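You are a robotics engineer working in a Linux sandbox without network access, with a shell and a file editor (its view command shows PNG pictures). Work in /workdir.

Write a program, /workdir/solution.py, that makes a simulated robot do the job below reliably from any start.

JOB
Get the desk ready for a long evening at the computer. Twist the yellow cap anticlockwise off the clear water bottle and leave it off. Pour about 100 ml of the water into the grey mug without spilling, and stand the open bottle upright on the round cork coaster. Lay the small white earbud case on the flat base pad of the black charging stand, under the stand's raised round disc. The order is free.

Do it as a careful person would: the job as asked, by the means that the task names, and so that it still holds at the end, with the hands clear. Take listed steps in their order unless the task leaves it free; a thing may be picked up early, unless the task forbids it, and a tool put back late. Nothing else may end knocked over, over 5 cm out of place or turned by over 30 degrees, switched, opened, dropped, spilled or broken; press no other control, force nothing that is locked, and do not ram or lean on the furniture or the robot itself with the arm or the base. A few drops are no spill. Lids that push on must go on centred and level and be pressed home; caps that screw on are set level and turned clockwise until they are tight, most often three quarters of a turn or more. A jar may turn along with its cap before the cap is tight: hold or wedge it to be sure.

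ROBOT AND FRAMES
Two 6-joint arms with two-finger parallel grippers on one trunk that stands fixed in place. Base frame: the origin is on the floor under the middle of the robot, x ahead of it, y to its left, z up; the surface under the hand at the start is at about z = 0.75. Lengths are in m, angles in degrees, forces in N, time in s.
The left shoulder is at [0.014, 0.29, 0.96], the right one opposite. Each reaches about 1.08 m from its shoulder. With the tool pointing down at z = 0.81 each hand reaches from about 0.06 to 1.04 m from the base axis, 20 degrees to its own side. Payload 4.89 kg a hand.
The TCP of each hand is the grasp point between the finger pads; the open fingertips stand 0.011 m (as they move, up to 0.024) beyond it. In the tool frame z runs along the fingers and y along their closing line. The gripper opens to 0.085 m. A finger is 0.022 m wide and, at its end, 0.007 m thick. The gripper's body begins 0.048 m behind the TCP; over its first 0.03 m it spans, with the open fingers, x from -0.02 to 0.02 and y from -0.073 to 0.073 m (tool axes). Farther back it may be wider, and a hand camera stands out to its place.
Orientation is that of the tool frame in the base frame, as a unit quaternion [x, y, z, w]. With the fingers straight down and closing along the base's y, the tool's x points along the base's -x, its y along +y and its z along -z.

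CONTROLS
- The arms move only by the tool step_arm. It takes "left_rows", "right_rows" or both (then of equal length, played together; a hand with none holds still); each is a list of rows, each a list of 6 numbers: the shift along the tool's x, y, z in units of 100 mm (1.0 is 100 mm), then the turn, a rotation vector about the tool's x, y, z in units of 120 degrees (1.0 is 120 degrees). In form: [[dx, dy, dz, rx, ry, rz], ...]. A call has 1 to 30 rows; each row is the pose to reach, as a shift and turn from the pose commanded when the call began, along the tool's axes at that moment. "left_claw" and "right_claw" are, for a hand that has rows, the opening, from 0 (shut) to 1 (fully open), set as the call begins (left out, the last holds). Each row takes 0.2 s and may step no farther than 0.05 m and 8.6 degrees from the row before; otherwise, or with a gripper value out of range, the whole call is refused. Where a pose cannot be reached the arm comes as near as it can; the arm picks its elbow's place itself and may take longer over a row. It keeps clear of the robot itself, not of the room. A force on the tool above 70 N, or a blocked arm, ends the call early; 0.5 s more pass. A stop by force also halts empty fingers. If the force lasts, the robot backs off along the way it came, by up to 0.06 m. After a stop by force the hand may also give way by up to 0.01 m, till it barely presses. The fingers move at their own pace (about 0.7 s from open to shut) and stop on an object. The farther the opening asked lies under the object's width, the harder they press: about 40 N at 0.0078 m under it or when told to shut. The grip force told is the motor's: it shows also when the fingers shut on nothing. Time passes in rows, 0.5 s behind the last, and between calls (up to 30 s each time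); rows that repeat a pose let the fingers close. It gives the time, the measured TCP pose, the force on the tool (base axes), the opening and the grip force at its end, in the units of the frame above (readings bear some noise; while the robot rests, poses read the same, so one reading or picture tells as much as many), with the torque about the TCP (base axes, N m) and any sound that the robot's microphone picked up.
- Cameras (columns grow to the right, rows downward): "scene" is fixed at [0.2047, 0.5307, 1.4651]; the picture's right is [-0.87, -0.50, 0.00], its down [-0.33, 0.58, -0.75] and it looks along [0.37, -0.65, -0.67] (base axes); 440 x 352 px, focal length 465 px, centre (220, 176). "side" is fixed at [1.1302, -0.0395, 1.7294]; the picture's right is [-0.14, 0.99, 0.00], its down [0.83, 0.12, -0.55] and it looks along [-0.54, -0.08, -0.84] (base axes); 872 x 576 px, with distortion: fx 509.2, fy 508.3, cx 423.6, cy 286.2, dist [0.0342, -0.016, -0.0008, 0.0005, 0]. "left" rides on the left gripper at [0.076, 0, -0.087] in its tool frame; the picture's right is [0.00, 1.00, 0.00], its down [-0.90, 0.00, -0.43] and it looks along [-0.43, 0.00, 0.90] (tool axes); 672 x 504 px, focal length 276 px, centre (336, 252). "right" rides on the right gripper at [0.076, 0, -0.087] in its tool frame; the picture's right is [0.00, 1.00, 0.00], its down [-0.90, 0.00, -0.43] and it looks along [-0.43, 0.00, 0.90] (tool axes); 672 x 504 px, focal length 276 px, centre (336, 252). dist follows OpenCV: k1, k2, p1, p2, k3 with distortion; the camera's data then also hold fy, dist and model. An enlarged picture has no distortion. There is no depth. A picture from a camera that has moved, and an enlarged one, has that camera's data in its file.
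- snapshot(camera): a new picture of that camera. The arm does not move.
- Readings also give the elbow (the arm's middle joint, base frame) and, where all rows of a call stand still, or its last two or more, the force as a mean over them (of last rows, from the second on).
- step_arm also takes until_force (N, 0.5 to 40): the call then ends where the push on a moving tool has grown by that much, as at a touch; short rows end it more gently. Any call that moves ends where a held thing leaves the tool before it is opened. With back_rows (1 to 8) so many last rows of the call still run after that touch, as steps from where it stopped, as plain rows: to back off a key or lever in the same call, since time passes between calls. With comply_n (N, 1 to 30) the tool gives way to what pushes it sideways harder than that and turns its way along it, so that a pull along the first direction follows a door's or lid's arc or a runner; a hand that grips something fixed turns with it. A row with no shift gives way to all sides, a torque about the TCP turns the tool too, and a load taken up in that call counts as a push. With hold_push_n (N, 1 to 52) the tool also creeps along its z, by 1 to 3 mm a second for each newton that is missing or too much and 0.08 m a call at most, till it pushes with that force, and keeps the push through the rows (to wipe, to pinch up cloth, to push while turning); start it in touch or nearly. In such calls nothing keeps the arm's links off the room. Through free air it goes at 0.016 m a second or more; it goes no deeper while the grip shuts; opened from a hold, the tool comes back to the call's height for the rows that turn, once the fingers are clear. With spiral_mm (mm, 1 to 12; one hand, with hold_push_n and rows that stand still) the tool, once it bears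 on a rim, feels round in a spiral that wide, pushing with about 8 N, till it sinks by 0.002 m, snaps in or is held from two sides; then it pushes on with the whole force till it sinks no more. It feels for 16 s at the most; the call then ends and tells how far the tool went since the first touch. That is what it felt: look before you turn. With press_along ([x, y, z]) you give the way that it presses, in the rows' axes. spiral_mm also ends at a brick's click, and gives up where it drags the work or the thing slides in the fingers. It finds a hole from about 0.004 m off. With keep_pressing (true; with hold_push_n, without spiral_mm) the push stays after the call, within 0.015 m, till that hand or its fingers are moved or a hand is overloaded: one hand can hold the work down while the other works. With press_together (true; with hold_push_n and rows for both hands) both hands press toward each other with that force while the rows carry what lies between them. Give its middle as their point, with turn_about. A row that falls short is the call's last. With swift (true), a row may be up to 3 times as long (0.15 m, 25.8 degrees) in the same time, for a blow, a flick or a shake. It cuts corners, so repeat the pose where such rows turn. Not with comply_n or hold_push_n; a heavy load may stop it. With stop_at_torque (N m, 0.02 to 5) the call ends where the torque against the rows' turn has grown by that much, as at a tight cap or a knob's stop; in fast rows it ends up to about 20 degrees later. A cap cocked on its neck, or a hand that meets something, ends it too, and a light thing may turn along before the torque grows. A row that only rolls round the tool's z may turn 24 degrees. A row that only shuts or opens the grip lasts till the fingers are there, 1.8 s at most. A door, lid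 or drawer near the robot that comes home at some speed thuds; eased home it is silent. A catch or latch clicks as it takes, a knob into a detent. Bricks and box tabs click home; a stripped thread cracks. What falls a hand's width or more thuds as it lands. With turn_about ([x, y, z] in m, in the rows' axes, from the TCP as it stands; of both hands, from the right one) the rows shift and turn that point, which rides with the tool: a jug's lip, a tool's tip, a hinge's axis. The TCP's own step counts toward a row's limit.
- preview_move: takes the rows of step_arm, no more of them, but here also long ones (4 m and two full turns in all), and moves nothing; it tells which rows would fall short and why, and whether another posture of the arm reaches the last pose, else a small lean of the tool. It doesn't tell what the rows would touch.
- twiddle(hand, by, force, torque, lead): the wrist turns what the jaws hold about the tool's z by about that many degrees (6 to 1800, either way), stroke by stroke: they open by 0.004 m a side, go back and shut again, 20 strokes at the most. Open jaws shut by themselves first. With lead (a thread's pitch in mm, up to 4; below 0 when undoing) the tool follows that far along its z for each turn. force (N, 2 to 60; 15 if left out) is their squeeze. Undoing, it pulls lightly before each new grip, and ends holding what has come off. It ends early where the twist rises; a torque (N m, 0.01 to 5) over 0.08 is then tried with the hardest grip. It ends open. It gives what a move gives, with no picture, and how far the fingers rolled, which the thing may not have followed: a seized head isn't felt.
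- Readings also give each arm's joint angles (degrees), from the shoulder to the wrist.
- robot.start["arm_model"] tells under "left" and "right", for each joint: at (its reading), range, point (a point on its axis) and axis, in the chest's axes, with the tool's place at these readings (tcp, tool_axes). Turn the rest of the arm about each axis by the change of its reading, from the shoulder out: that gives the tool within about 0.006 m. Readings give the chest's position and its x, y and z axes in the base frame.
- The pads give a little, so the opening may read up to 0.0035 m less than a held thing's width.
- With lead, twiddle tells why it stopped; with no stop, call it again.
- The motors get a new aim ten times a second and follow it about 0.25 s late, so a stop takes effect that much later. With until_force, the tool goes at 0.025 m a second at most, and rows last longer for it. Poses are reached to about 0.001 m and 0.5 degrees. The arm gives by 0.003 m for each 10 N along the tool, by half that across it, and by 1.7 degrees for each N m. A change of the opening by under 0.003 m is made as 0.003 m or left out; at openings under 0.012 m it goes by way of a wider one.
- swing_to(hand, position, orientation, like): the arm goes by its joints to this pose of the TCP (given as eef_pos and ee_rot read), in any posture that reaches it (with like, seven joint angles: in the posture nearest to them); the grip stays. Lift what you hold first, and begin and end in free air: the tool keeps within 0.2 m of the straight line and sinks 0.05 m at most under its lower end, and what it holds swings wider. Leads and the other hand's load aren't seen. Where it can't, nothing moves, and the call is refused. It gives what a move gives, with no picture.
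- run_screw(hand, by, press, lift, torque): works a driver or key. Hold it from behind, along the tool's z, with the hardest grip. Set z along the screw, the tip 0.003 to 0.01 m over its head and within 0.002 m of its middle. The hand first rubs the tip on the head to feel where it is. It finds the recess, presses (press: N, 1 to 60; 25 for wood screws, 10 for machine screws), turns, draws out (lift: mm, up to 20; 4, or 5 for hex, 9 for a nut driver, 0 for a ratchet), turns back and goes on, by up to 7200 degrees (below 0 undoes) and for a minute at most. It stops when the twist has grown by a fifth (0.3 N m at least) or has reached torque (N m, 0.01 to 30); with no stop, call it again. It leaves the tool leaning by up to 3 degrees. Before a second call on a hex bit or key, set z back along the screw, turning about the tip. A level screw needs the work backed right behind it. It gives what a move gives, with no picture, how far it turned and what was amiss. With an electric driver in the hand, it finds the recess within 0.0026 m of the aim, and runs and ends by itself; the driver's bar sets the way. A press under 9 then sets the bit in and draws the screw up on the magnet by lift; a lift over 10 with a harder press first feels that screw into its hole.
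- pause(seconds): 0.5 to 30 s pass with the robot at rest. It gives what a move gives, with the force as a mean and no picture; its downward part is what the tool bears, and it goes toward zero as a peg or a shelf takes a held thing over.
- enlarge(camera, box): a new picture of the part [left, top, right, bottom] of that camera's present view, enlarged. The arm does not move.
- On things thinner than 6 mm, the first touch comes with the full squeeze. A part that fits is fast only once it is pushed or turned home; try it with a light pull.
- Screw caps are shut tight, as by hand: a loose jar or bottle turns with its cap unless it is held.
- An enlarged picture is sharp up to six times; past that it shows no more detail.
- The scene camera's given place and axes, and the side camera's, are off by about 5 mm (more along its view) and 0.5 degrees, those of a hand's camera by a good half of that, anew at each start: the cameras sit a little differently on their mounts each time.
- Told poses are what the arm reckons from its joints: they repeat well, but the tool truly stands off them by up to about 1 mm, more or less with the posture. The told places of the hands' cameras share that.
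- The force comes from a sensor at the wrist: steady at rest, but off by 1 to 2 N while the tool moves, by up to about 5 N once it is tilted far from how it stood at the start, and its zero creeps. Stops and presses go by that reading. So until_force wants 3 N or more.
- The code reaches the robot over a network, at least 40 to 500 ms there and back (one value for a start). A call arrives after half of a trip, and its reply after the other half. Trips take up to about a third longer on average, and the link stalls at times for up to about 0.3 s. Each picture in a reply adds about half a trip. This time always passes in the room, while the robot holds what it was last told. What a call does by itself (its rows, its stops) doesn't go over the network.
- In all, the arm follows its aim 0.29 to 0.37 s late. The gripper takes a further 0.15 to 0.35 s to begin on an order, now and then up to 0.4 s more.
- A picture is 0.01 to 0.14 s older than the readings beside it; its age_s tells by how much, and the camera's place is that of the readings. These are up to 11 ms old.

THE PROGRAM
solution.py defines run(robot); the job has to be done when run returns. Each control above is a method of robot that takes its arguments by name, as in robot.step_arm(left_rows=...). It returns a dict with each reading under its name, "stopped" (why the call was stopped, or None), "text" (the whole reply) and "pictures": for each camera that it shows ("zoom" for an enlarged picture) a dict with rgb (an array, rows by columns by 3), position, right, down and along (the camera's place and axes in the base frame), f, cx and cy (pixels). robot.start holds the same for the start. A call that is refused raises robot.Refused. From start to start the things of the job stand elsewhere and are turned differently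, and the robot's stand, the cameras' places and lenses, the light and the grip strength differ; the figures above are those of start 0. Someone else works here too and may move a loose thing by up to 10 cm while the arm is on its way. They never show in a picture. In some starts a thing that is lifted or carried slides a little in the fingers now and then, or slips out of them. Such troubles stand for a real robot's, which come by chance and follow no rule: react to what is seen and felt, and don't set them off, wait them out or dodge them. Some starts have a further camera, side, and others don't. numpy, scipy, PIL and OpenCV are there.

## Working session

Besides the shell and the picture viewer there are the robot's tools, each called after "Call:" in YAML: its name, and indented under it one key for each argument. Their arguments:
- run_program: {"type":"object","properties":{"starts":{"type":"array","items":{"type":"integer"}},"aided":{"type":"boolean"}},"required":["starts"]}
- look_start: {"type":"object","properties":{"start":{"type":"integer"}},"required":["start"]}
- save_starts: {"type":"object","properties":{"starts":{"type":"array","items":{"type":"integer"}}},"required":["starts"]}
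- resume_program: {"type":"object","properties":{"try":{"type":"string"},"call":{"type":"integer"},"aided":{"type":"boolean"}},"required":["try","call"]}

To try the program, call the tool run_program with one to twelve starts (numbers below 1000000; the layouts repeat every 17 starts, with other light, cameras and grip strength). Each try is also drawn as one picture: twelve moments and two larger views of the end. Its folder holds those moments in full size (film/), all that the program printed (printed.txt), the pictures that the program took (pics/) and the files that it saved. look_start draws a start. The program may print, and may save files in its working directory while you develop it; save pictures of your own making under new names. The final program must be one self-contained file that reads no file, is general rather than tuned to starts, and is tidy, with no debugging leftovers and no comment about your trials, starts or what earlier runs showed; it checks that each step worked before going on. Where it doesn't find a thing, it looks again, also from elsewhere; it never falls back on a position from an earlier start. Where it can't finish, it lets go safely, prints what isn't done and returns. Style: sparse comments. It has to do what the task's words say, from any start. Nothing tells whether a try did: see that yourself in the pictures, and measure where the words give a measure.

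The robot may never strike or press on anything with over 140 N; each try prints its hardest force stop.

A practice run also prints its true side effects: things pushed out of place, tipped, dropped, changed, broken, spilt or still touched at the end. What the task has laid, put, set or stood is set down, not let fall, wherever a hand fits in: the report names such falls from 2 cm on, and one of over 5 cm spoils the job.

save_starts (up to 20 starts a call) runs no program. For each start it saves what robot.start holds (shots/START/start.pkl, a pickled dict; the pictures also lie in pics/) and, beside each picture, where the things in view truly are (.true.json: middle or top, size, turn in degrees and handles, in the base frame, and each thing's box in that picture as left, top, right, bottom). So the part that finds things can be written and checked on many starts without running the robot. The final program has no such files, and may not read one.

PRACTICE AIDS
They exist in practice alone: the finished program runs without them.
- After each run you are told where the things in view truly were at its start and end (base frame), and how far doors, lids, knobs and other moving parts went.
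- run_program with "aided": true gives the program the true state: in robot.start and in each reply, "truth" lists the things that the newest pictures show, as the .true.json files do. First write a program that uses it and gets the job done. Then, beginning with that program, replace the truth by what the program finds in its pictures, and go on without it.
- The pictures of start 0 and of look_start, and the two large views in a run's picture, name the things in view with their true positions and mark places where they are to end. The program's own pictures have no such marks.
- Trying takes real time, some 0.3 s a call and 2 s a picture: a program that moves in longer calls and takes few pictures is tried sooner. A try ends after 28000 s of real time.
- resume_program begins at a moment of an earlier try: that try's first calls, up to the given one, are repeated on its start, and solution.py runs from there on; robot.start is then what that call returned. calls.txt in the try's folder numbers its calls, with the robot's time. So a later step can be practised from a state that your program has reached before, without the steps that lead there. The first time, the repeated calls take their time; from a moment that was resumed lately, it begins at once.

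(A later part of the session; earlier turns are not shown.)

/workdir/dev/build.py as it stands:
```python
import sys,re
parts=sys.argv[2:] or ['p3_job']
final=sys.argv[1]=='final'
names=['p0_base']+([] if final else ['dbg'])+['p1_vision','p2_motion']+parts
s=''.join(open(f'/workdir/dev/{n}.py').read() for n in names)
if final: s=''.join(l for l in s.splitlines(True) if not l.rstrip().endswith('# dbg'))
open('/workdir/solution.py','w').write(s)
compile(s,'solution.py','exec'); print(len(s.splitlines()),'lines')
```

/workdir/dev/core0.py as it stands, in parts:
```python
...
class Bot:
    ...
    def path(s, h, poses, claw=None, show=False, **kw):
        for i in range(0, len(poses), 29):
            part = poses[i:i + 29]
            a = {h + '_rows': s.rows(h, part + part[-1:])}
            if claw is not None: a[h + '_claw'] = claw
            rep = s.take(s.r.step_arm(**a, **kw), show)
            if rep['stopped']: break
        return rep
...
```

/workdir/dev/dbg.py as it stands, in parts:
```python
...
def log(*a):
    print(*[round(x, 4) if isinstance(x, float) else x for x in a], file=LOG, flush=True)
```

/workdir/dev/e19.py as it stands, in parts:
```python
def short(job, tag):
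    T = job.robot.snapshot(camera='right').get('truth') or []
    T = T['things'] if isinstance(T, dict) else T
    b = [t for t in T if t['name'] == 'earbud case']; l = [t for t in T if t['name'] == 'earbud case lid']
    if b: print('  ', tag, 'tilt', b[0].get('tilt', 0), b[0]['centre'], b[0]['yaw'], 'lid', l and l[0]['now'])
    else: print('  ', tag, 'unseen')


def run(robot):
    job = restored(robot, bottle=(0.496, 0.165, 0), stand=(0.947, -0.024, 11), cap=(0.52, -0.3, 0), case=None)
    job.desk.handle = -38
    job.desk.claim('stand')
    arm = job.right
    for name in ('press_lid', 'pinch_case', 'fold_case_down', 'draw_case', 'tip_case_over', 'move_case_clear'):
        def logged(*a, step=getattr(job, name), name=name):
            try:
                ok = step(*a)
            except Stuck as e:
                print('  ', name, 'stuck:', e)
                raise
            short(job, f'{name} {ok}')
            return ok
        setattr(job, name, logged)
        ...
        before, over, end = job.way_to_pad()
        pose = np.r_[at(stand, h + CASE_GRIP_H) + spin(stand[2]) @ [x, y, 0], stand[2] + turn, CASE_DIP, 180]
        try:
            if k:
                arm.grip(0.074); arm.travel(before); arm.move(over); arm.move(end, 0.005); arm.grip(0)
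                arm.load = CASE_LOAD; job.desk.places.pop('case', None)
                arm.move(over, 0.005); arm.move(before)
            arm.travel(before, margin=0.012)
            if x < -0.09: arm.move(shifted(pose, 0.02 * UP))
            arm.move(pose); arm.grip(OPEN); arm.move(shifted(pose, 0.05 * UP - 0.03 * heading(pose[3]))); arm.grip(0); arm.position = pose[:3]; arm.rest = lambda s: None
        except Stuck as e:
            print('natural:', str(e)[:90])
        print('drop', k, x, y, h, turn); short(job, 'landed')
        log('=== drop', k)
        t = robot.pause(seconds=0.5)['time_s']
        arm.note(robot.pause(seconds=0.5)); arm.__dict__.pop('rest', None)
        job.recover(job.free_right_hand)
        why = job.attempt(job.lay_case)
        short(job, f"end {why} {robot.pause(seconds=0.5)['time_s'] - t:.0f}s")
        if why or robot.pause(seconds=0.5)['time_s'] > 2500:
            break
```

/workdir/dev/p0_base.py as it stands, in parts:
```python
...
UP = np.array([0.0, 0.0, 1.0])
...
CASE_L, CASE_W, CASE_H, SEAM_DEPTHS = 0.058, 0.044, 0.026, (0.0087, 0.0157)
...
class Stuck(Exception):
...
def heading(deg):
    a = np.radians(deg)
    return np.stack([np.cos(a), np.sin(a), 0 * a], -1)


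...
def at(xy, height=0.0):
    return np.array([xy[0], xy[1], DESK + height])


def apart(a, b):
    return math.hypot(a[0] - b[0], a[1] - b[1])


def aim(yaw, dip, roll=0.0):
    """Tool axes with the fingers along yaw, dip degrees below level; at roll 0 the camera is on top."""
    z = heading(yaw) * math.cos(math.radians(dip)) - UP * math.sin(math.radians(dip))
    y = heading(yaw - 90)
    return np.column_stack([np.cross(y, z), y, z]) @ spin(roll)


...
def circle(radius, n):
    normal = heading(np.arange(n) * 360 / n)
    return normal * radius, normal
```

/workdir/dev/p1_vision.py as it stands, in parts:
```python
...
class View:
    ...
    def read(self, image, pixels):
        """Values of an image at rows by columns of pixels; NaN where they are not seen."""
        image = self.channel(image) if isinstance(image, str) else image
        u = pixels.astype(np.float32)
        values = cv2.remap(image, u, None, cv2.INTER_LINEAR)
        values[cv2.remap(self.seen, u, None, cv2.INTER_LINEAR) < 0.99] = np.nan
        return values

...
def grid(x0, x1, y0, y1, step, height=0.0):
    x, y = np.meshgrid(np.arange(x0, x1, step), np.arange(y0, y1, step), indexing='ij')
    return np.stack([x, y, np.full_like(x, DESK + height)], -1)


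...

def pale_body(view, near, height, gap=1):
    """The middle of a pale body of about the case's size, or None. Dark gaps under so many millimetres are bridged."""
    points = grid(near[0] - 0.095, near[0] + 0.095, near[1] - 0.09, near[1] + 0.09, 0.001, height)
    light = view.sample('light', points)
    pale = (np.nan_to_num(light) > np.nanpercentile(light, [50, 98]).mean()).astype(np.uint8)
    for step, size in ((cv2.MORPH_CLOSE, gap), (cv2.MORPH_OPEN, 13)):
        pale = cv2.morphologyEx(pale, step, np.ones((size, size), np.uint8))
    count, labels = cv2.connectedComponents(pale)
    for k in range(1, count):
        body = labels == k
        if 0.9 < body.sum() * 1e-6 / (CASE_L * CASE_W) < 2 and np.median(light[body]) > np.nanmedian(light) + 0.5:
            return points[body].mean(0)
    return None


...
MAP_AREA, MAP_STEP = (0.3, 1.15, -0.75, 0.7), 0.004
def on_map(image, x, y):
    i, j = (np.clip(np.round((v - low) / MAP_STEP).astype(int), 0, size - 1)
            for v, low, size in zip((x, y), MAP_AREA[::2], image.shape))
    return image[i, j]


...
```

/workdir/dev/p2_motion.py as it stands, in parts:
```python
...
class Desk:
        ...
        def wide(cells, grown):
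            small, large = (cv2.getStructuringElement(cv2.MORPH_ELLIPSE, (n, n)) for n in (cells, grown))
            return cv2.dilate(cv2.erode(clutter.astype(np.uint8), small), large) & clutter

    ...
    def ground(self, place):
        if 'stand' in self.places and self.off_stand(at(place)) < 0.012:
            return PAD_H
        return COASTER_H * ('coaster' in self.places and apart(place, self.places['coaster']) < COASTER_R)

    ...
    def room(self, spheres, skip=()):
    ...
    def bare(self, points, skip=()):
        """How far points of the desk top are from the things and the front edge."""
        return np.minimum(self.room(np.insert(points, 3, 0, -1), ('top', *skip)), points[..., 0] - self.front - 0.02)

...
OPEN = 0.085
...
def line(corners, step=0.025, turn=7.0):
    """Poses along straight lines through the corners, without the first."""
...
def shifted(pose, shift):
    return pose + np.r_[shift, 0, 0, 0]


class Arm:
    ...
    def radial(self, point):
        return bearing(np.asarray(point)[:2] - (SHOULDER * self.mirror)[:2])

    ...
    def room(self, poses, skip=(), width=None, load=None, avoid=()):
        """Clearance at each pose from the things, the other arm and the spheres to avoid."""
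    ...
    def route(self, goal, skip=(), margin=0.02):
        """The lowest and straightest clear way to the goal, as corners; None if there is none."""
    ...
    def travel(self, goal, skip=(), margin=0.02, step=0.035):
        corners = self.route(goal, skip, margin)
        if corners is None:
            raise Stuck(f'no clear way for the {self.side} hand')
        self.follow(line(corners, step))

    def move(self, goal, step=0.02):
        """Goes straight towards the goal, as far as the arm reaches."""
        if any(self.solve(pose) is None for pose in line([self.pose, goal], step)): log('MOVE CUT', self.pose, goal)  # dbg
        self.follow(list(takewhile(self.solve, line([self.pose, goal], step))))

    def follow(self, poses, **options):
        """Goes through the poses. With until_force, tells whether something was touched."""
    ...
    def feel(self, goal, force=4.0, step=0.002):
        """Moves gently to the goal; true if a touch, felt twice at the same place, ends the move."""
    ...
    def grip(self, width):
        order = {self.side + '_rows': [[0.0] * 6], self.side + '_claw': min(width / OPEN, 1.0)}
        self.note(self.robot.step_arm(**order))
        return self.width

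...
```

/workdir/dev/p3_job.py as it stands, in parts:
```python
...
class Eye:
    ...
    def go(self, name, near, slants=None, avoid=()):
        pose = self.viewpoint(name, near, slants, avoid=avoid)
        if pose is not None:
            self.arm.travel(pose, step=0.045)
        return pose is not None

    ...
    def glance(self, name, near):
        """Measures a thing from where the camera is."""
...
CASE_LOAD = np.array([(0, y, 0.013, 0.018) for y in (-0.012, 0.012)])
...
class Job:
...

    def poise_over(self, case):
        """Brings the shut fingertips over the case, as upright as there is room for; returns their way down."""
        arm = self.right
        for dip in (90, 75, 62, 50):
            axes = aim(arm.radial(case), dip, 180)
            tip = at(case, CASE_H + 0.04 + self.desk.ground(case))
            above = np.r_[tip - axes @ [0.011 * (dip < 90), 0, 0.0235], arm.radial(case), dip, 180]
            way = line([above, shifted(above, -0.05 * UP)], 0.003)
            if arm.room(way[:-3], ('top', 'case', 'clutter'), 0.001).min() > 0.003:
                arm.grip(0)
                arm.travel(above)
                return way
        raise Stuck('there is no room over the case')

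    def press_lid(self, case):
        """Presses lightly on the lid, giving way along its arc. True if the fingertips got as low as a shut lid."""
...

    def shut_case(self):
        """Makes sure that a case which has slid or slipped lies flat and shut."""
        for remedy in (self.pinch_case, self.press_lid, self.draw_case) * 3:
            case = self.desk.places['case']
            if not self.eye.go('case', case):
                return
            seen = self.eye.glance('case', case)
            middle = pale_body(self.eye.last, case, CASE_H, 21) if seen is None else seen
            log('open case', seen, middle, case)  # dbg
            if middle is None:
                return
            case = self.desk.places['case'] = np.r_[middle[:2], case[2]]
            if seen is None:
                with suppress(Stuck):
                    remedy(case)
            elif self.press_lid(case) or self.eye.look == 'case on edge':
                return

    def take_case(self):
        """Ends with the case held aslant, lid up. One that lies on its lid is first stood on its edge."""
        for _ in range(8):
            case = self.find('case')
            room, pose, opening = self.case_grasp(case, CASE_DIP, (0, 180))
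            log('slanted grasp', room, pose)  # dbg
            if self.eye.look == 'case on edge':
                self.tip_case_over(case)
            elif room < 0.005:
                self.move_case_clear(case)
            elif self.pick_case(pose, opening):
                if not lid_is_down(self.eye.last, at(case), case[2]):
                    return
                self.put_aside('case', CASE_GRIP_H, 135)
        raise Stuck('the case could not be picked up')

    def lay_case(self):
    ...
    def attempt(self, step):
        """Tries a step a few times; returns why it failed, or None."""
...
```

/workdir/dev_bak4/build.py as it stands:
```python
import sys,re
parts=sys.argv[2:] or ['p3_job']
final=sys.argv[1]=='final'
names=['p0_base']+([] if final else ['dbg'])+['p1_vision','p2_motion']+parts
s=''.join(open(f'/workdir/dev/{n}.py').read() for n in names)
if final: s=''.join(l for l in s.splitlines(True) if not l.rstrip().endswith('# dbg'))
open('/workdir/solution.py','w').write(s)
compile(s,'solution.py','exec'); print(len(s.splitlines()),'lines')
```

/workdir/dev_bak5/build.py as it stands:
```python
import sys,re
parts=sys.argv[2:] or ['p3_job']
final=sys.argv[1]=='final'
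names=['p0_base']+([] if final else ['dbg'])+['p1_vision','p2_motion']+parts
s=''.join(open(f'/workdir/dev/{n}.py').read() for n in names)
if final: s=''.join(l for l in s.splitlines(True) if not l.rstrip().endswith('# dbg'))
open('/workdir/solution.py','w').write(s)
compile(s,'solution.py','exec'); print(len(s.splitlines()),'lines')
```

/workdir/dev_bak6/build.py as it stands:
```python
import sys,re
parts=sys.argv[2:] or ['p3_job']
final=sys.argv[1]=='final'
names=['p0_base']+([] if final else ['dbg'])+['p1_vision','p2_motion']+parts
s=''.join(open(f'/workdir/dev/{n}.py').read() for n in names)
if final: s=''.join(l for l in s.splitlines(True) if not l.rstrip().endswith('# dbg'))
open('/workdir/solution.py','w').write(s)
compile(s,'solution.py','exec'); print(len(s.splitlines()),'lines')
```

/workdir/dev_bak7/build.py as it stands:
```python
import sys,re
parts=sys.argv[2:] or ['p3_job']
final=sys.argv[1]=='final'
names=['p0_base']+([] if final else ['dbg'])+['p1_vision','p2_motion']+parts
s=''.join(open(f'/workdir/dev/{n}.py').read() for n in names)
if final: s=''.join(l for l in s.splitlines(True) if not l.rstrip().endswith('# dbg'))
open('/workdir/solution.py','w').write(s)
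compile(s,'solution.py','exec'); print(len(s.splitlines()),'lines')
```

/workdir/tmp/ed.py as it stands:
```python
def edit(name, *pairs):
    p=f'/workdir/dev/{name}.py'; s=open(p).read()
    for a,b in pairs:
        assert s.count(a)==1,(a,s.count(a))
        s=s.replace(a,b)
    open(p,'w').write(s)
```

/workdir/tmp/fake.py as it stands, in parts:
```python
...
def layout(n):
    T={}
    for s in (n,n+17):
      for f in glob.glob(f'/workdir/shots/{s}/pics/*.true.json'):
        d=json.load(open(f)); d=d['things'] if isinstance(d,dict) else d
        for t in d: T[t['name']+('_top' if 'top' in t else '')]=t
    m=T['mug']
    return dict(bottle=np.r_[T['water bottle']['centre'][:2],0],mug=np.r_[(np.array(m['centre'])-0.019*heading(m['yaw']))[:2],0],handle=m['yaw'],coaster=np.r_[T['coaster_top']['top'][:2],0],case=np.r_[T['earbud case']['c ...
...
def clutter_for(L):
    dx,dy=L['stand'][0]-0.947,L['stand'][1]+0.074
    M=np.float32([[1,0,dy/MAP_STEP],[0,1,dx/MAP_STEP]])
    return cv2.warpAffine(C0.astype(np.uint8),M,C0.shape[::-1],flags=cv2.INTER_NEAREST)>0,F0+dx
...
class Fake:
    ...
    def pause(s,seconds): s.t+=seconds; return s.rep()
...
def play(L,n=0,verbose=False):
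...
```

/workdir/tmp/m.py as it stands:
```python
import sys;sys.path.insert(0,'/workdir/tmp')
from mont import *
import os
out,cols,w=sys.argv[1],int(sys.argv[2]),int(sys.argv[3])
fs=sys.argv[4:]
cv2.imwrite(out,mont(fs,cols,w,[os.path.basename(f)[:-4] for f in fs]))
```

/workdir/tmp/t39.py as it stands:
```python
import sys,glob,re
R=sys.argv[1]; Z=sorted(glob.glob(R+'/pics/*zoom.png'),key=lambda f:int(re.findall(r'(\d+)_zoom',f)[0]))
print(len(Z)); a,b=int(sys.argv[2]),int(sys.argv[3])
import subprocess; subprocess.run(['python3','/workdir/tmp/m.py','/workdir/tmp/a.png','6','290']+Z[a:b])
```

View /workdir/tmp/a.png

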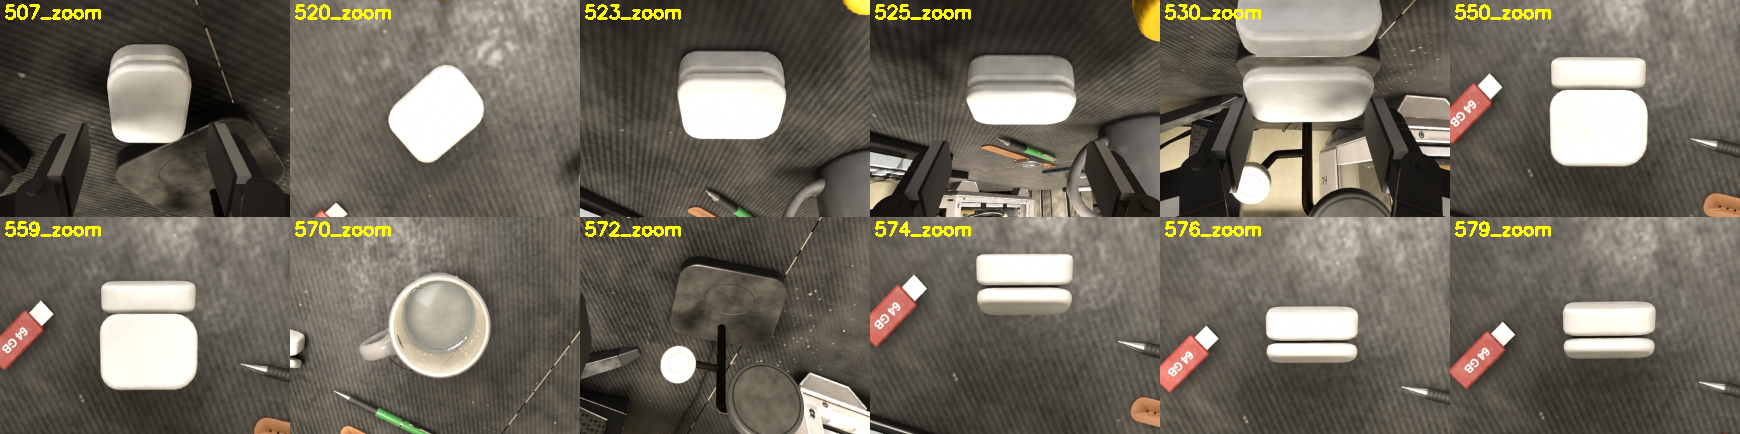

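```bash
cd /workdir && cat > tmp/fix7.py <<'EOF'
import sys; sys.path.insert(0,'/workdir/tmp')
from ed import edit
s=open('/workdir/dev/p3_job.py').read()
a=s.index("    def shut_case(self):"); b=s.index("    def take_case(self):")
edit('p3_job',(s[a:b],'''    def shut_case(self):
        """Makes sure that a case which has slid or slipped is shut and rests on the desk alone."""
        pressed = False
        for remedy in (self.pinch_case, self.press_lid, self.pinch_case, self.draw_case) * 2:
            case = self.desk.places['case']
            if not self.eye.go('case', case):
                return
            seen = self.eye.glance('case', case)
            middle = pale_body(self.eye.last, case, CASE_H, 0.6, 21) if seen is None else seen
            log('open case', seen, middle, case)  # dbg
            if middle is None or (pressed and seen is not None and apart(seen, case) < 0.005):
                return
            case = self.desk.places['case'] = np.r_[middle[:2], case[2]]
            pressed = seen is not None and (self.press_lid(case) or self.eye.look == 'case on edge')
            if seen is None:
                with suppress(Stuck):
                    remedy(case)

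'''))
edit('p1_vision',
 ('''def pale_body(view, near, height, gap=1):
    """The middle of a pale body of about the case's size, or None. Dark gaps under so many millimetres are bridged."""
''','''def pale_body(view, near, height, least=0.9, gap=1):
    """The middle of the nearest pale body of about the case's size, or None.

    least is its smallest area, as a share of the case's top; dark gaps under gap millimetres are bridged."""
'''),
 ('''    for k in range(1, count):
        body = labels == k
        if 0.9 < body.sum() * 1e-6 / (CASE_L * CASE_W) < 2 and np.median(light[body]) > np.nanmedian(light) + 0.5:
''','''    for body in sorted((labels == k for k in range(1, count)), key=lambda body: apart(points[body].mean(0), near)):
        if least < body.sum() * 1e-6 / (CASE_L * CASE_W) < 2 and np.median(light[body]) > np.nanmedian(light) + 0.5:
'''))
EOF
python3 tmp/fix7.py; python3 dev/build.py dev; cat tmp/extra.py; cat > tmp/t40.py <<'EOF'
from fake import *
paths=[]
old=Arm.follow
def fl(s,poses,**o):
    if s.load is CASE_LOAD: paths.append(np.array(line([s.pose]+list(poses),0.005))[:,:3])
    return old(s,poses,**o)
Arm.follow=fl
ims=[]
for n in range(17):
    paths.clear(); L=layout(n); ok,t=play(L,n); c,fr=clutter_for(L); P=np.vstack(paths)
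    broad=cv2.morphologyEx(c.astype(np.uint8),cv2.MORPH_OPEN,cv2.getStructuringElement(cv2.MORPH_ELLIPSE,(23,23)))
    broad=cv2.dilate(broad,cv2.getStructuringElement(cv2.MORPH_ELLIPSE,(11,11)))&c
    D=lambda m: on_map(cv2.distanceTransform(1-m.astype(np.uint8),cv2.DIST_L2,5)*MAP_STEP,P[:,0],P[:,1])
    print(n,ok,'len %.2f'%(len(P)*0.005),'over keys %.2f'%(D(broad)<0.025).mean(),'over any %.2f'%(D(c)<0.025).mean(),t[:40])
    im=np.dstack([c*90+broad*90]*3).astype(np.uint8)
    for p in P: cv2.circle(im,(int((p[1]-MAP_AREA[2])/MAP_STEP),int((p[0]-MAP_AREA[0])/MAP_STEP)),1,(0,255,0),-1)
    ims.append(im[20:190,30:300])
ims.append(ims[0]*0)
cv2.imwrite('/workdir/tmp/a.png',np.vstack([np.hstack(ims[i:i+6]) for i in range(0,18,6)]))
EOF
cd tmp && python3 t40.py
```

```text
1633 lines
if os.environ.get('BIG'):
    def _ring(L,r):
        def f(*a):
            j=r.job
            if not hasattr(r,'first'): r.first=r.held['left']
            return RING_HELD+(np.array(eval(os.environ['BIG'])) if r.held.get('left') is r.first else 0)
        return f
    EXTRA['ring_in_hand']=_ring
def _cap(L,r): return lambda *a: 'cap' not in L and r.held.get('right',('',))[0]!='cap'
def _cas(L,r): return lambda v,stand,*a: at(L['case']) if apart(L['case'],stand)<0.08 else None
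EXTRA['cap_is_on']=_cap; EXTRA['pale_body']=_cas
0 True len 0.52 over keys 0.00 over any 0.52 ok  sim 227s cpu 1s regrasp 0 carry {'ca
1 True len 1.07 over keys 0.23 over any 0.44 ok  sim 252s cpu 3s regrasp 1 carry {'ca
2 True len 0.57 over keys 0.00 over any 0.47 ok  sim 232s cpu 1s regrasp 0 carry {'ca
3 True len 0.90 over keys 0.07 over any 0.31 ok  sim 250s cpu 3s regrasp 1 carry {'ca
4 True len 0.50 over keys 0.12 over any 0.40 ok  sim 233s cpu 1s regrasp 0 carry {'ca
5 True len 1.01 over keys 0.00 over any 0.46 ok  sim 245s cpu 3s regrasp 1 carry {'ca
6 True len 0.57 over keys 0.00 over any 0.48 ok  sim 238s cpu 3s regrasp 0 carry {'ca
7 True len 0.57 over keys 0.00 over any 0.46 ok  sim 225s cpu 2s regrasp 0 carry {'ca
8 True len 0.71 over keys 0.15 over any 0.44 ok  sim 219s cpu 1s regrasp 0 carry {'ca
9 True len 0.64 over keys 0.07 over any 0.38 ok  sim 214s cpu 1s regrasp 0 carry {'ca
10 True len 0.64 over keys 0.00 over any 0.43 ok  sim 231s cpu 2s regrasp 0 carry {'ca
11 True len 0.73 over keys 0.00 over any 0.37 ok  sim 260s cpu 3s regrasp 1 carry {'ca
12 True len 0.52 over keys 0.00 over any 0.53 ok  sim 232s cpu 3s regrasp 0 carry {'ca
13 True len 0.82 over keys 0.00 over any 0.32 ok  sim 261s cpu 2s regrasp 1 carry {'ca
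14 True len 0.64 over keys 0.13 over any 0.41 ok  sim 222s cpu 2s regrasp 0 carry {'ca
15 True len 0.71 over keys 0.13 over any 0.40 ok  sim 218s cpu 4s regrasp 0 carry {'ca
16 True len 1.00 over keys 0.00 over any 0.41 ok  sim 254s cpu 2s regrasp 1 carry {'ca
```

View /workdir/tmp/a.png

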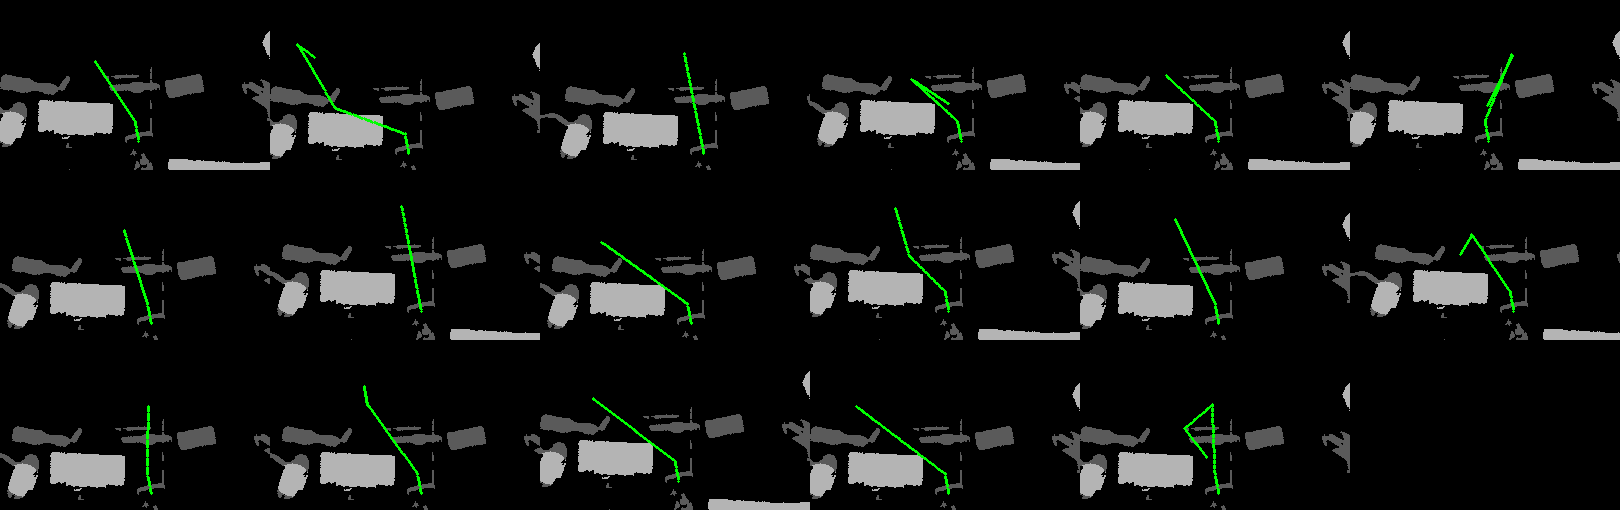

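```bash
cd /workdir && cat > tmp/fix8.py <<'EOF'
import sys; sys.path.insert(0,'/workdir/tmp')
from ed import edit
edit('p2_motion',
 ("        self.clutter, self.front, self.layers = None, None, []\n","        self.clutter, self.keyboard, self.front, self.layers = None, None, None, []\n"),
 ('''        def wide(cells, grown):
            small, large = (cv2.getStructuringElement(cv2.MORPH_ELLIPSE, (n, n)) for n in (cells, grown))
            return cv2.dilate(cv2.erode(clutter.astype(np.uint8), small), large) & clutter

        left = grid(*MAP_AREA, MAP_STEP)[..., 1] > 0.2
        layers = ((0.013, wide(1, 1)), (0.026, wide(5, 9)), (0.042, wide(9, 17)), (0.42, wide(31, 11) & left))
        self.clutter = clutter
        self.layers = [(height, cv2.distanceTransform(1 - cells, cv2.DIST_L2, 5) * MAP_STEP - MAP_STEP / 2)
                       for height, cells in layers]
''','''        def wide(cells, grown, area=True):
            """The distance from what is so many cells wide."""
            small, large = (cv2.getStructuringElement(cv2.MORPH_ELLIPSE, (n, n)) for n in (cells, grown))
            taken = cv2.dilate(cv2.erode(clutter.astype(np.uint8), small), large) & clutter & area
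            return cv2.distanceTransform(1 - taken, cv2.DIST_L2, 5) * MAP_STEP - MAP_STEP / 2

        left = grid(*MAP_AREA, MAP_STEP)[..., 1] > 0.2
        self.layers = ((0.013, wide(1, 1)), (0.026, wide(5, 9)), (0.042, wide(9, 17)), (0.42, wide(31, 11, left)))
        self.clutter, self.keyboard = clutter, wide(23, 33)
'''),
 ('''        """The lowest and straightest clear way to the goal, as corners; None if there is none."""
''','''        """The lowest and straightest clear way to the goal, as corners; None if there is none.

        Loads go round the keyboard if they can."""
'''),
 ('''        for _, corners in sorted(ways, key=lambda way: way[0]):
''','''        if len(self.load):
            ways = [(cost + np.mean(on_map(self.desk.keyboard, *np.array(line(corners)).T[:2]) < 0.035), corners)
                    for cost, corners in ways]
        for _, corners in sorted(ways, key=lambda way: way[0]):
'''))
edit('p3_job',
 ('''            if middle is None or (pressed and seen is not None and apart(seen, case) < 0.005):
                return
''','''            if middle is None or on_map(self.desk.keyboard, *middle[:2]) < 0:
                return
            if pressed and seen is not None and apart(seen, case) < 0.005:
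                return
'''))
EOF
python3 tmp/fix8.py; python3 dev/build.py dev; cd tmp && python3 t40.py | cut -c1-90
```

```text
1640 lines
0 True len 0.52 over keys 0.00 over any 0.52 ok  sim 227s cpu 2s regrasp 0 carry {'ca
1 True len 1.06 over keys 0.07 over any 0.20 ok  sim 252s cpu 4s regrasp 1 carry {'ca
2 True len 0.57 over keys 0.00 over any 0.47 ok  sim 232s cpu 2s regrasp 0 carry {'ca
3 True len 0.90 over keys 0.00 over any 0.35 ok  sim 250s cpu 3s regrasp 1 carry {'ca
4 True len 0.57 over keys 0.00 over any 0.48 ok  sim 233s cpu 2s regrasp 0 carry {'ca
5 True len 1.01 over keys 0.00 over any 0.46 ok  sim 245s cpu 4s regrasp 1 carry {'ca
6 True len 0.57 over keys 0.00 over any 0.48 ok  sim 238s cpu 3s regrasp 0 carry {'ca
7 True len 0.57 over keys 0.00 over any 0.46 ok  sim 225s cpu 3s regrasp 0 carry {'ca
8 True len 0.71 over keys 0.00 over any 0.40 ok  sim 219s cpu 1s regrasp 0 carry {'ca
9 True len 0.68 over keys 0.00 over any 0.41 ok  sim 214s cpu 2s regrasp 0 carry {'ca
10 True len 0.64 over keys 0.00 over any 0.43 ok  sim 231s cpu 2s regrasp 0 carry {'ca
11 True len 0.75 over keys 0.00 over any 0.40 ok  sim 261s cpu 3s regrasp 1 carry {'ca
12 True len 0.52 over keys 0.00 over any 0.53 ok  sim 232s cpu 3s regrasp 0 carry {'ca
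13 True len 0.83 over keys 0.00 over any 0.34 ok  sim 262s cpu 2s regrasp 1 carry {'ca
14 True len 0.71 over keys 0.00 over any 0.39 ok  sim 223s cpu 2s regrasp 0 carry {'ca
15 True len 0.71 over keys 0.00 over any 0.37 ok  sim 218s cpu 4s regrasp 0 carry {'ca
16 True len 1.00 over keys 0.00 over any 0.41 ok  sim 254s cpu 2s regrasp 1 carry {'ca
```

View /workdir/tmp/a.png

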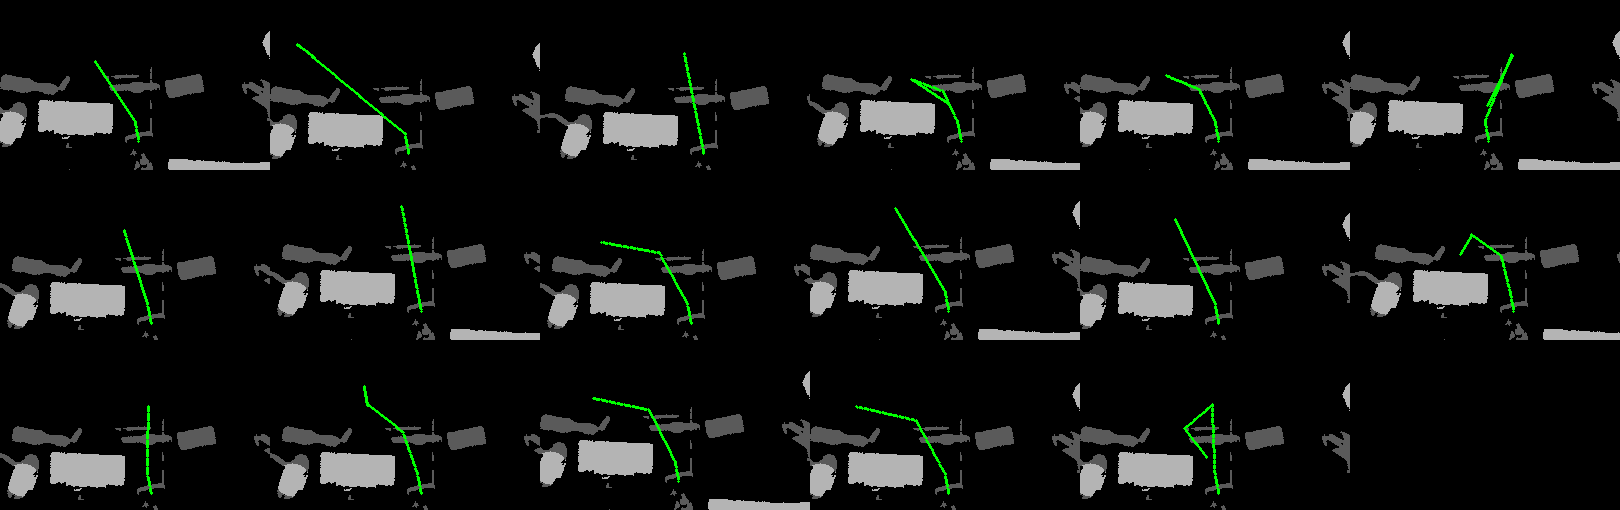

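```bash
cd /workdir && python3 - <<'EOF'
p='/workdir/dev/e19.py'; s=open(p).read()
s=s.replace("""            if x < -0.09: arm.move(shifted(pose, 0.02 * UP))
""","""            if x < -0.09:
                pose = next(p for p in (pose + [0, 0, 0, t, 0, 0] for t in (0, 15, -15, 30, -30, 45, -45, 60)) if arm.room([p], ('clutter',))[0] > 0.02 and arm.route(shifted(p, 0.02 * UP)))
                arm.travel(shifted(pose, 0.02 * UP))
""")
s=s.replace("if why or robot.pause(seconds=0.5)['time_s'] > 2500:","if why:")
s=s.replace("    if b: print('  ', tag, 'tilt', b[0].get('tilt', 0), b[0]['centre'], b[0]['yaw'], 'lid', l and l[0]['now'])","    log('---', tag)\n    if b: print('  ', tag, 'tilt', b[0].get('tilt', 0), b[0]['centre'], b[0]['yaw'], 'lid', l and l[0]['now'])")
open(p,'w').write(s)
EOF
cp dev/e19.py dev/e19a.py; echo "DROPS = [(-0.065, 0, 0.057, 0), (-0.23, 0.033, 0.057, 0), (-0.245, -0.031, 0.057, 10), (-0.285, -0.023, 0.057, 20), (-0.26, 0.018, 0.057, 0), (-0.21, 0.033, 0.057, 20)]" >> dev/e19a.py; python3 dev/build.py dev p3_job st e19a
```

```text
1718 lines
```

Call:
resume_program:
  try: "052_start139"
  call: 146
  aided: true

```text
start 139: the program ran to its end; ended at 1023 s after 629 calls; force stops 0; side effects: none; picture: runs/058_start139/film.png
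truly, at the start (base frame, m): water bottle middle [0.47, 0.054, 0.856], turned 143.0 degrees; mug middle [0.57, -0.126, 0.797], turned -38.0 degrees; coaster top [0.494, 0.166, 0.756], turned 87.0 degrees; earbud case middle [0.795, -0.076, 0.758], turned 112.0 degrees; charging stand base pad top [0.947, -0.024, 0.767], turned -79.0 degrees; lid middle [0.47, 0.054, 0.96], turned 143.0 degrees; yellow pencil middle [0.742, 0.448, 0.828], turned -86.0 degrees; blue pencil middle [0.729, 0.449, 0.819], turned -86.0 degrees; blue phone middle [0.722, 0.155, 0.754], turned 11.0 degrees; pen pot middle [0.728, 0.435, 0.799], turned -90.0 degrees; coaster middle [0.494, 0.166, 0.753], turned 87.0 degrees; desk lamp middle [0.646, 0.542, 0.955], turned 85.0 degrees; buckle watch strap middle [0.723, 0.018, 0.752], turned to 0.9 degrees (shut -20.0, open 75.0); pen middle [0.683, -0.1, 0.755], turned -88.0 degrees; desk lamp plug middle [0.735, 0.626, 0.9], turned -11.0 degrees
truly, at the end (base frame, m): water bottle middle [0.496, 0.165, 0.862], turned 148.0 degrees; mug middle [0.57, -0.126, 0.797], turned -38.0 degrees; coaster top [0.494, 0.166, 0.756], turned 87.0 degrees; earbud case middle [0.859, -0.039, 0.758], turned 101.0 degrees; charging stand base pad top [0.947, -0.024, 0.767], turned -79.0 degrees; computer plug middle [0.823, 0.609, 1.36], turned -11.0 degrees
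truly, parts that move: buckle watch strap turns from -20 (shut) to 75 (open) degrees: 0.9 at the start, 0.9 to 0.9 on the way, 0.9 at the end; earbud case lid turns from 0 (shut) to 105 (open) degrees: 0.1 at the start, 0.1 to 103.6 on the way, 90.9 at the end; space bar slides from 0 (shut) to 4 (open) mm: -0 at the start, -0 to -0 on the way, -0 at the end; alt key slides from 0 (shut) to 4 (open) mm: -0 at the start, -0 to -0 on the way, -0 at the end; long watch strap turns from -20 (shut) to 75 (open) degrees: 0.8 at the start, 0.8 to 0.8 on the way, 0.8 at the end; system key slides from 0 (shut) to 4 (open) mm: -0 at the start, -0 to -0 on the way, -0 at the end; letter v key slides from 0 (shut) to 4 (open) mm: -0 at the start, -0 to -0 on the way, -0 at the end; letter c key slides from 0 (shut) to 4 (open) mm: -0 at the start, -0 to -0 on the way, -0 at the end
 move_case_clear None tilt 0 [0.859, -0.039, 0.758] 101.0 lid 90.9
   move_case_clear None tilt 0 [0.859, -0.039, 0.758] 101.0 lid 90.9
   move_case_clear None tilt 0 [0.859, -0.039, 0.758] 101.0 lid 90.9
   move_case_clear None tilt 0 [0.859, -0.039, 0.758] 101.0 lid 90.9
   move_case_clear None tilt 0 [0.859, -0.039, 0.758] 101.0 lid 90.9
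   move_case_clear None tilt 0 [0.859, -0.039, 0.758] 101.0 lid 90.9
   move_case_clear None tilt 0 [0.859, -0.039, 0.758] 101.0 lid 90.9
   move_case_clear None tilt 0 [0.859, -0.039, 0.758] 101.0 lid 90.9
   move_case_clear None tilt 0 [0.859, -0.039, 0.758] 101.0 lid 90.9
   move_case_clear None tilt 0 [0.859, -0.039, 0.758] 101.0 lid 90.9
   move_case_clear None tilt 0 [0.859, -0.039, 0.758] 101.0 lid 90.9
   move_case_clear None tilt 0 [0.859, -0.039, 0.758] 101.0 lid 90.9
   move_case_clear None tilt 0 [0.859, -0.039, 0.758] 101.0 lid 90.9
   move_case_clear None tilt 0 [0.859, -0.039, 0.758] 101.0 lid 90.9
   move_case_clear None tilt 0 [0.859, -0.039, 0.758] 101.0 lid 90.9
   move_case_clear None tilt 0 [0.859, -0.039, 0.758] 101.0 lid 90.9
   move_case_clear None tilt 0 [0.859, -0.039, 0.758] 101.0 lid 90.9
   move_case_clear None tilt 0 [0.859, -0.039, 0.758] 101.0 lid 90.9
   move_case_clear None tilt 0 [0.859, -0.039, 0.758] 101.0 lid 90.9
   move_case_clear None tilt 0 [0.859, -0.039, 0.758] 101.0 lid 90.9
   move_case_clear None tilt 0 [0.859, -0.039, 0.758] 101.0 lid 90.9
   move_case_clear None tilt 0 [0.859, -0.039, 0.758] 101.0 lid 90.9
   move_case_clear None tilt 0 [0.859, -0.039, 0.758] 101.0 lid 90.9
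   move_case_clear None tilt 0 [0.859, -0.039, 0.758] 101.0 lid 90.9
   move_case_clear None tilt 0 [0.859, -0.039, 0.758] 101.0 lid 90.9
   move_case_clear None tilt 0 [0.859, -0.039, 0.758] 101.0 lid 90.9
   move_case_clear None tilt 0 [0.859, -0.039, 0.758] 101.0 lid 90.9
   move_case_clear None tilt 0 [0.859, -0.039, 0.758] 101.0 lid 90.9
   move_case_clear None tilt 0 [0.859, -0.039, 0.758] 101.0 lid 90.9
   move_case_clear None tilt 0 [0.859, -0.039, 0.758] 101.0 lid 90.9
   move_case_clear None tilt 0 [0.859, -0.039, 0.758] 101.0 lid 90.9
   move_case_clear None tilt 0 [0.859, -0.039, 0.758] 101.0 lid 90.9
   move_case_clear None tilt 0 [0.859, -0.039, 0.758] 101.0 lid 90.9
   move_case_clear None tilt 0 [0.859, -0.039, 0.758] 101.0 lid 90.9
   move_case_clear None tilt 0 [0.859, -0.039, 0.758] 101.0 lid 90.9
   end the case could not be picked up 723s tilt 0 [0.859, -0.039, 0.758] 101.0 lid []
```

```bash
cd /workdir && head -n 8 runs/058_start139/printed.txt; grep -v "^stand\|^seam" runs/058_start139/log.txt | sed 's/; the commanded pose[a-z ,'"'"']*//; s/stopped in row//; s/(right hand): the force on the tool changed by as much as was asked//' | cut -c1-150 | head -n 22; python3 tmp/t39.py runs/058_start139 0 12
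```

```text
drop 0 -0.065 0 0.057 0
   landed tilt 0 [0.849, -0.042, 0.758] 99.0 lid 103.6
   pinch_case None tilt 0 [0.859, -0.039, 0.758] 101.0 lid 90.7
   press_lid True tilt 0 [0.859, -0.039, 0.758] 101.0 lid 90.9
   press_lid True tilt 0 [0.859, -0.039, 0.758] 101.0 lid 90.9
   move_case_clear None tilt 0 [0.859, -0.039, 0.758] 101.0 lid 90.9
   move_case_clear None tilt 0 [0.859, -0.039, 0.758] 101.0 lid 90.9
   move_case_clear None tilt 0 [0.859, -0.039, 0.758] 101.0 lid 90.9
--- landed
=== drop 0
glance case [ 0.8538 -0.0426] None
open case None [ 0.8405 -0.0446  0.776 ] [  0.8538  -0.0426 101.    ]
upright grasp 0.0092 [  0.8405  -0.0446   0.7745 101.      90.     180.    ] 0.06
pinched 0.0239
--- pinch_case None
glance case [ 0.8405 -0.0446] None
open case None [ 0.8513 -0.0413  0.776 ] [  0.8405  -0.0446 101.    ]
pressed [-0.     -0.0002  0.0402] [-0.9 -0.1  1.5]
--- press_lid True
glance case [ 0.8513 -0.0413] [  0.8586  -0.0416 -78.6831] case
open case [  0.8586  -0.0416 -78.6831] [  0.8586  -0.0416 -78.6831] [  0.8513  -0.0413 101.    ]
pressed [-0.0003  0.0001  0.0405] [-0.1  0.1 -0.4]
--- press_lid True
glance case [ 0.8586 -0.0416] [  0.8579  -0.0415 -78.6113] case
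open case [  0.8579  -0.0415 -78.6113] [  0.8579  -0.0415 -78.6113] [  0.8586  -0.0416 101.    ]
glance mug [ 0.556 -0.116] [ 0.5572 -0.1161  0.    ] mug
glance stand [ 0.947 -0.024] [ 0.9508 -0.0248 11.2287] puck
on pad None [ 0.9508 -0.0248 11.2287]
glance case [ 0.8586 -0.0416] [  0.8582  -0.0413 -78.4975] case
slanted grasp -0.0154 [  0.8553  -0.0419   0.7745  11.5025  50.     180.    ]
174
```

View /workdir/tmp/a.png

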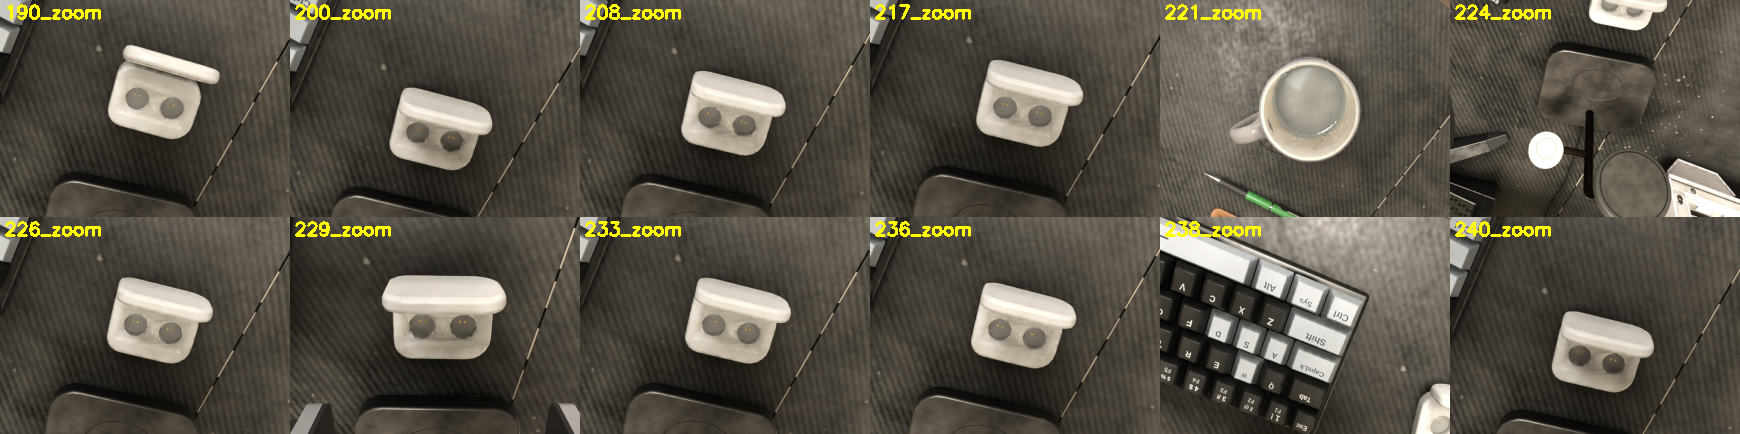

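```bash
cd /workdir && cat > tmp/fix9.py <<'EOF'
import sys; sys.path.insert(0,'/workdir/tmp')
from ed import edit
s=open('/workdir/dev/p3_job.py').read()
a=s.index("    def poise_over(self, case):"); b=s.index("    def take_case(self):")
edit('p3_job',(s[a:b],'''    def poise_finger(self, case, points=(0.04 * UP, -0.01 * UP)):
        """Starts the shut fingertips on a way through points that count from the case's top; returns its poses."""
        arm, yaw, top = self.right, self.right.radial(case), at(case, self.desk.ground(case) + CASE_H)
        for dip in (90, 75, 62, 50):
            tip = aim(yaw, dip, 180) @ [0.011 * (dip < 90), 0, 0.0235]
            way = line([np.r_[top + point - tip, yaw, dip, 180] for point in points], 0.003)
            if arm.room(way[:-3], ('top', 'case', 'clutter'), 0.001).min() > 0.003:
                arm.grip(0)
                arm.travel(way[0])
                return way
        raise Stuck('there is no room over the case')

    def lift_finger(self):
        self.right.move(shifted(self.right.pose, 0.04 * UP))
        self.right.grip(OPEN)

    def press_lid(self, case):
        """Presses lightly on the lid, giving way along its arc. True if the fingertips stop as on a shut lid."""
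        arm, way = self.right, self.poise_finger(case)
        with suppress(Stuck):
            arm.follow(way, until_force=10, comply_n=2)
        log('pressed', arm.position - at(case), arm.force)  # dbg
        shut = abs(arm.position[2] - way[-1][2] - 0.01) < 0.0055
        self.lift_finger()
        return shut

    def stroke_lid(self, case):
        """Strokes over a lid that stands open, from either side."""
        for out in heading(case[2] + np.array([90, -90])):
            arc = np.array([(0.055, 0.05), (0.055, 0.024), (0.005, 0.024), (-0.012, 0.004)]) @ [out, UP]
            with suppress(Stuck):
                self.right.follow(self.poise_finger(case, arc), until_force=6)
                self.lift_finger()

    def draw_case(self, case):
        """Draws the case with a fingertip to where there is more room."""
        arm, way = self.right, self.poise_finger(case)
        shifts = 0.065 * heading(np.arange(0, 360, 15))
        shifts = shifts[[arm.room([shifted(way[-4], s)], ('top', 'case', 'clutter'))[0] > 0.003 for s in shifts]]
        if len(shifts) and arm.feel(shifted(way[-1], -0.008 * UP), 4, 0.003):
            room = sum(np.minimum(self.desk.bare(at(case) + k * shifts, ('case',)), 0.04) for k in (0.5, 0.75, 1))
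            shift = shifts[np.argmax(room - 0.2 * shifts @ heading(arm.radial(case)))]
            log('touch', shift, arm.position - way[-1][:3], arm.force)  # dbg
            with suppress(Stuck):
                arm.follow(line([arm.pose, shifted(arm.pose, shift)], 0.0025), hold_push_n=4,
                           press_along=(-UP @ arm.axes).tolist())
            log('drawn', arm.position - way[-1][:3], arm.force)  # dbg
            self.desk.places['case'] = case + shift
        self.lift_finger()

    def shut_case(self):
        """Makes sure that a case which has slid or slipped is shut and rests on the desk alone."""
        shut = False
        for remedy in (self.pinch_case, self.stroke_lid, self.press_lid, self.pinch_case, self.draw_case) * 2:
            case = self.desk.places['case']
            if not self.eye.go('case', case):
                return
            seen = self.eye.glance('case', case)
            middle = pale_body(self.eye.last, case, CASE_H, 0.6, 21) if seen is None else seen
            log('open case', seen, middle, case)  # dbg
            if middle is None or on_map(self.desk.keyboard, *middle[:2]) < 0:
                return
            if shut and seen is not None and apart(seen, case) < 0.005:
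                return
            case = self.desk.places['case'] = np.r_[middle[:2], case[2]] if seen is None else seen
            shut = seen is not None and (self.press_lid(case) or self.eye.look == 'case on edge')
            if not shut:
                with suppress(Stuck):
                    remedy(case)

'''))
p='/workdir/dev/e19.py'; s=open(p).read()
s=s.replace("'draw_case', 'tip_case_over'","'draw_case', 'stroke_lid', 'tip_case_over'").replace("        why = job.attempt(job.lay_case)\n","        why = once(job)\n")
s+='''

def once(job):
    count = iter(range(99))
    def step():
        if next(count) > 2: return 'gave up'
        job.lay_case()
    return job.attempt(step)
'''
s=s.replace("            short(job, f'{name} {ok}')\n","            if name != 'move_case_clear': short(job, f'{name} {ok}')\n")
open(p,'w').write(s)
EOF
python3 tmp/fix9.py; cp dev/e19.py dev/e19a.py; echo "DROPS = [(-0.065, 0, 0.057, 0), (-0.23, 0.033, 0.057, 0), (-0.245, -0.031, 0.057, 10), (-0.285, -0.023, 0.057, 20), (-0.26, 0.018, 0.057, 0), (-0.21, 0.033, 0.057, 20)]" >> dev/e19a.py; python3 dev/build.py dev p3_job st e19a
```

```text
1734 lines
```

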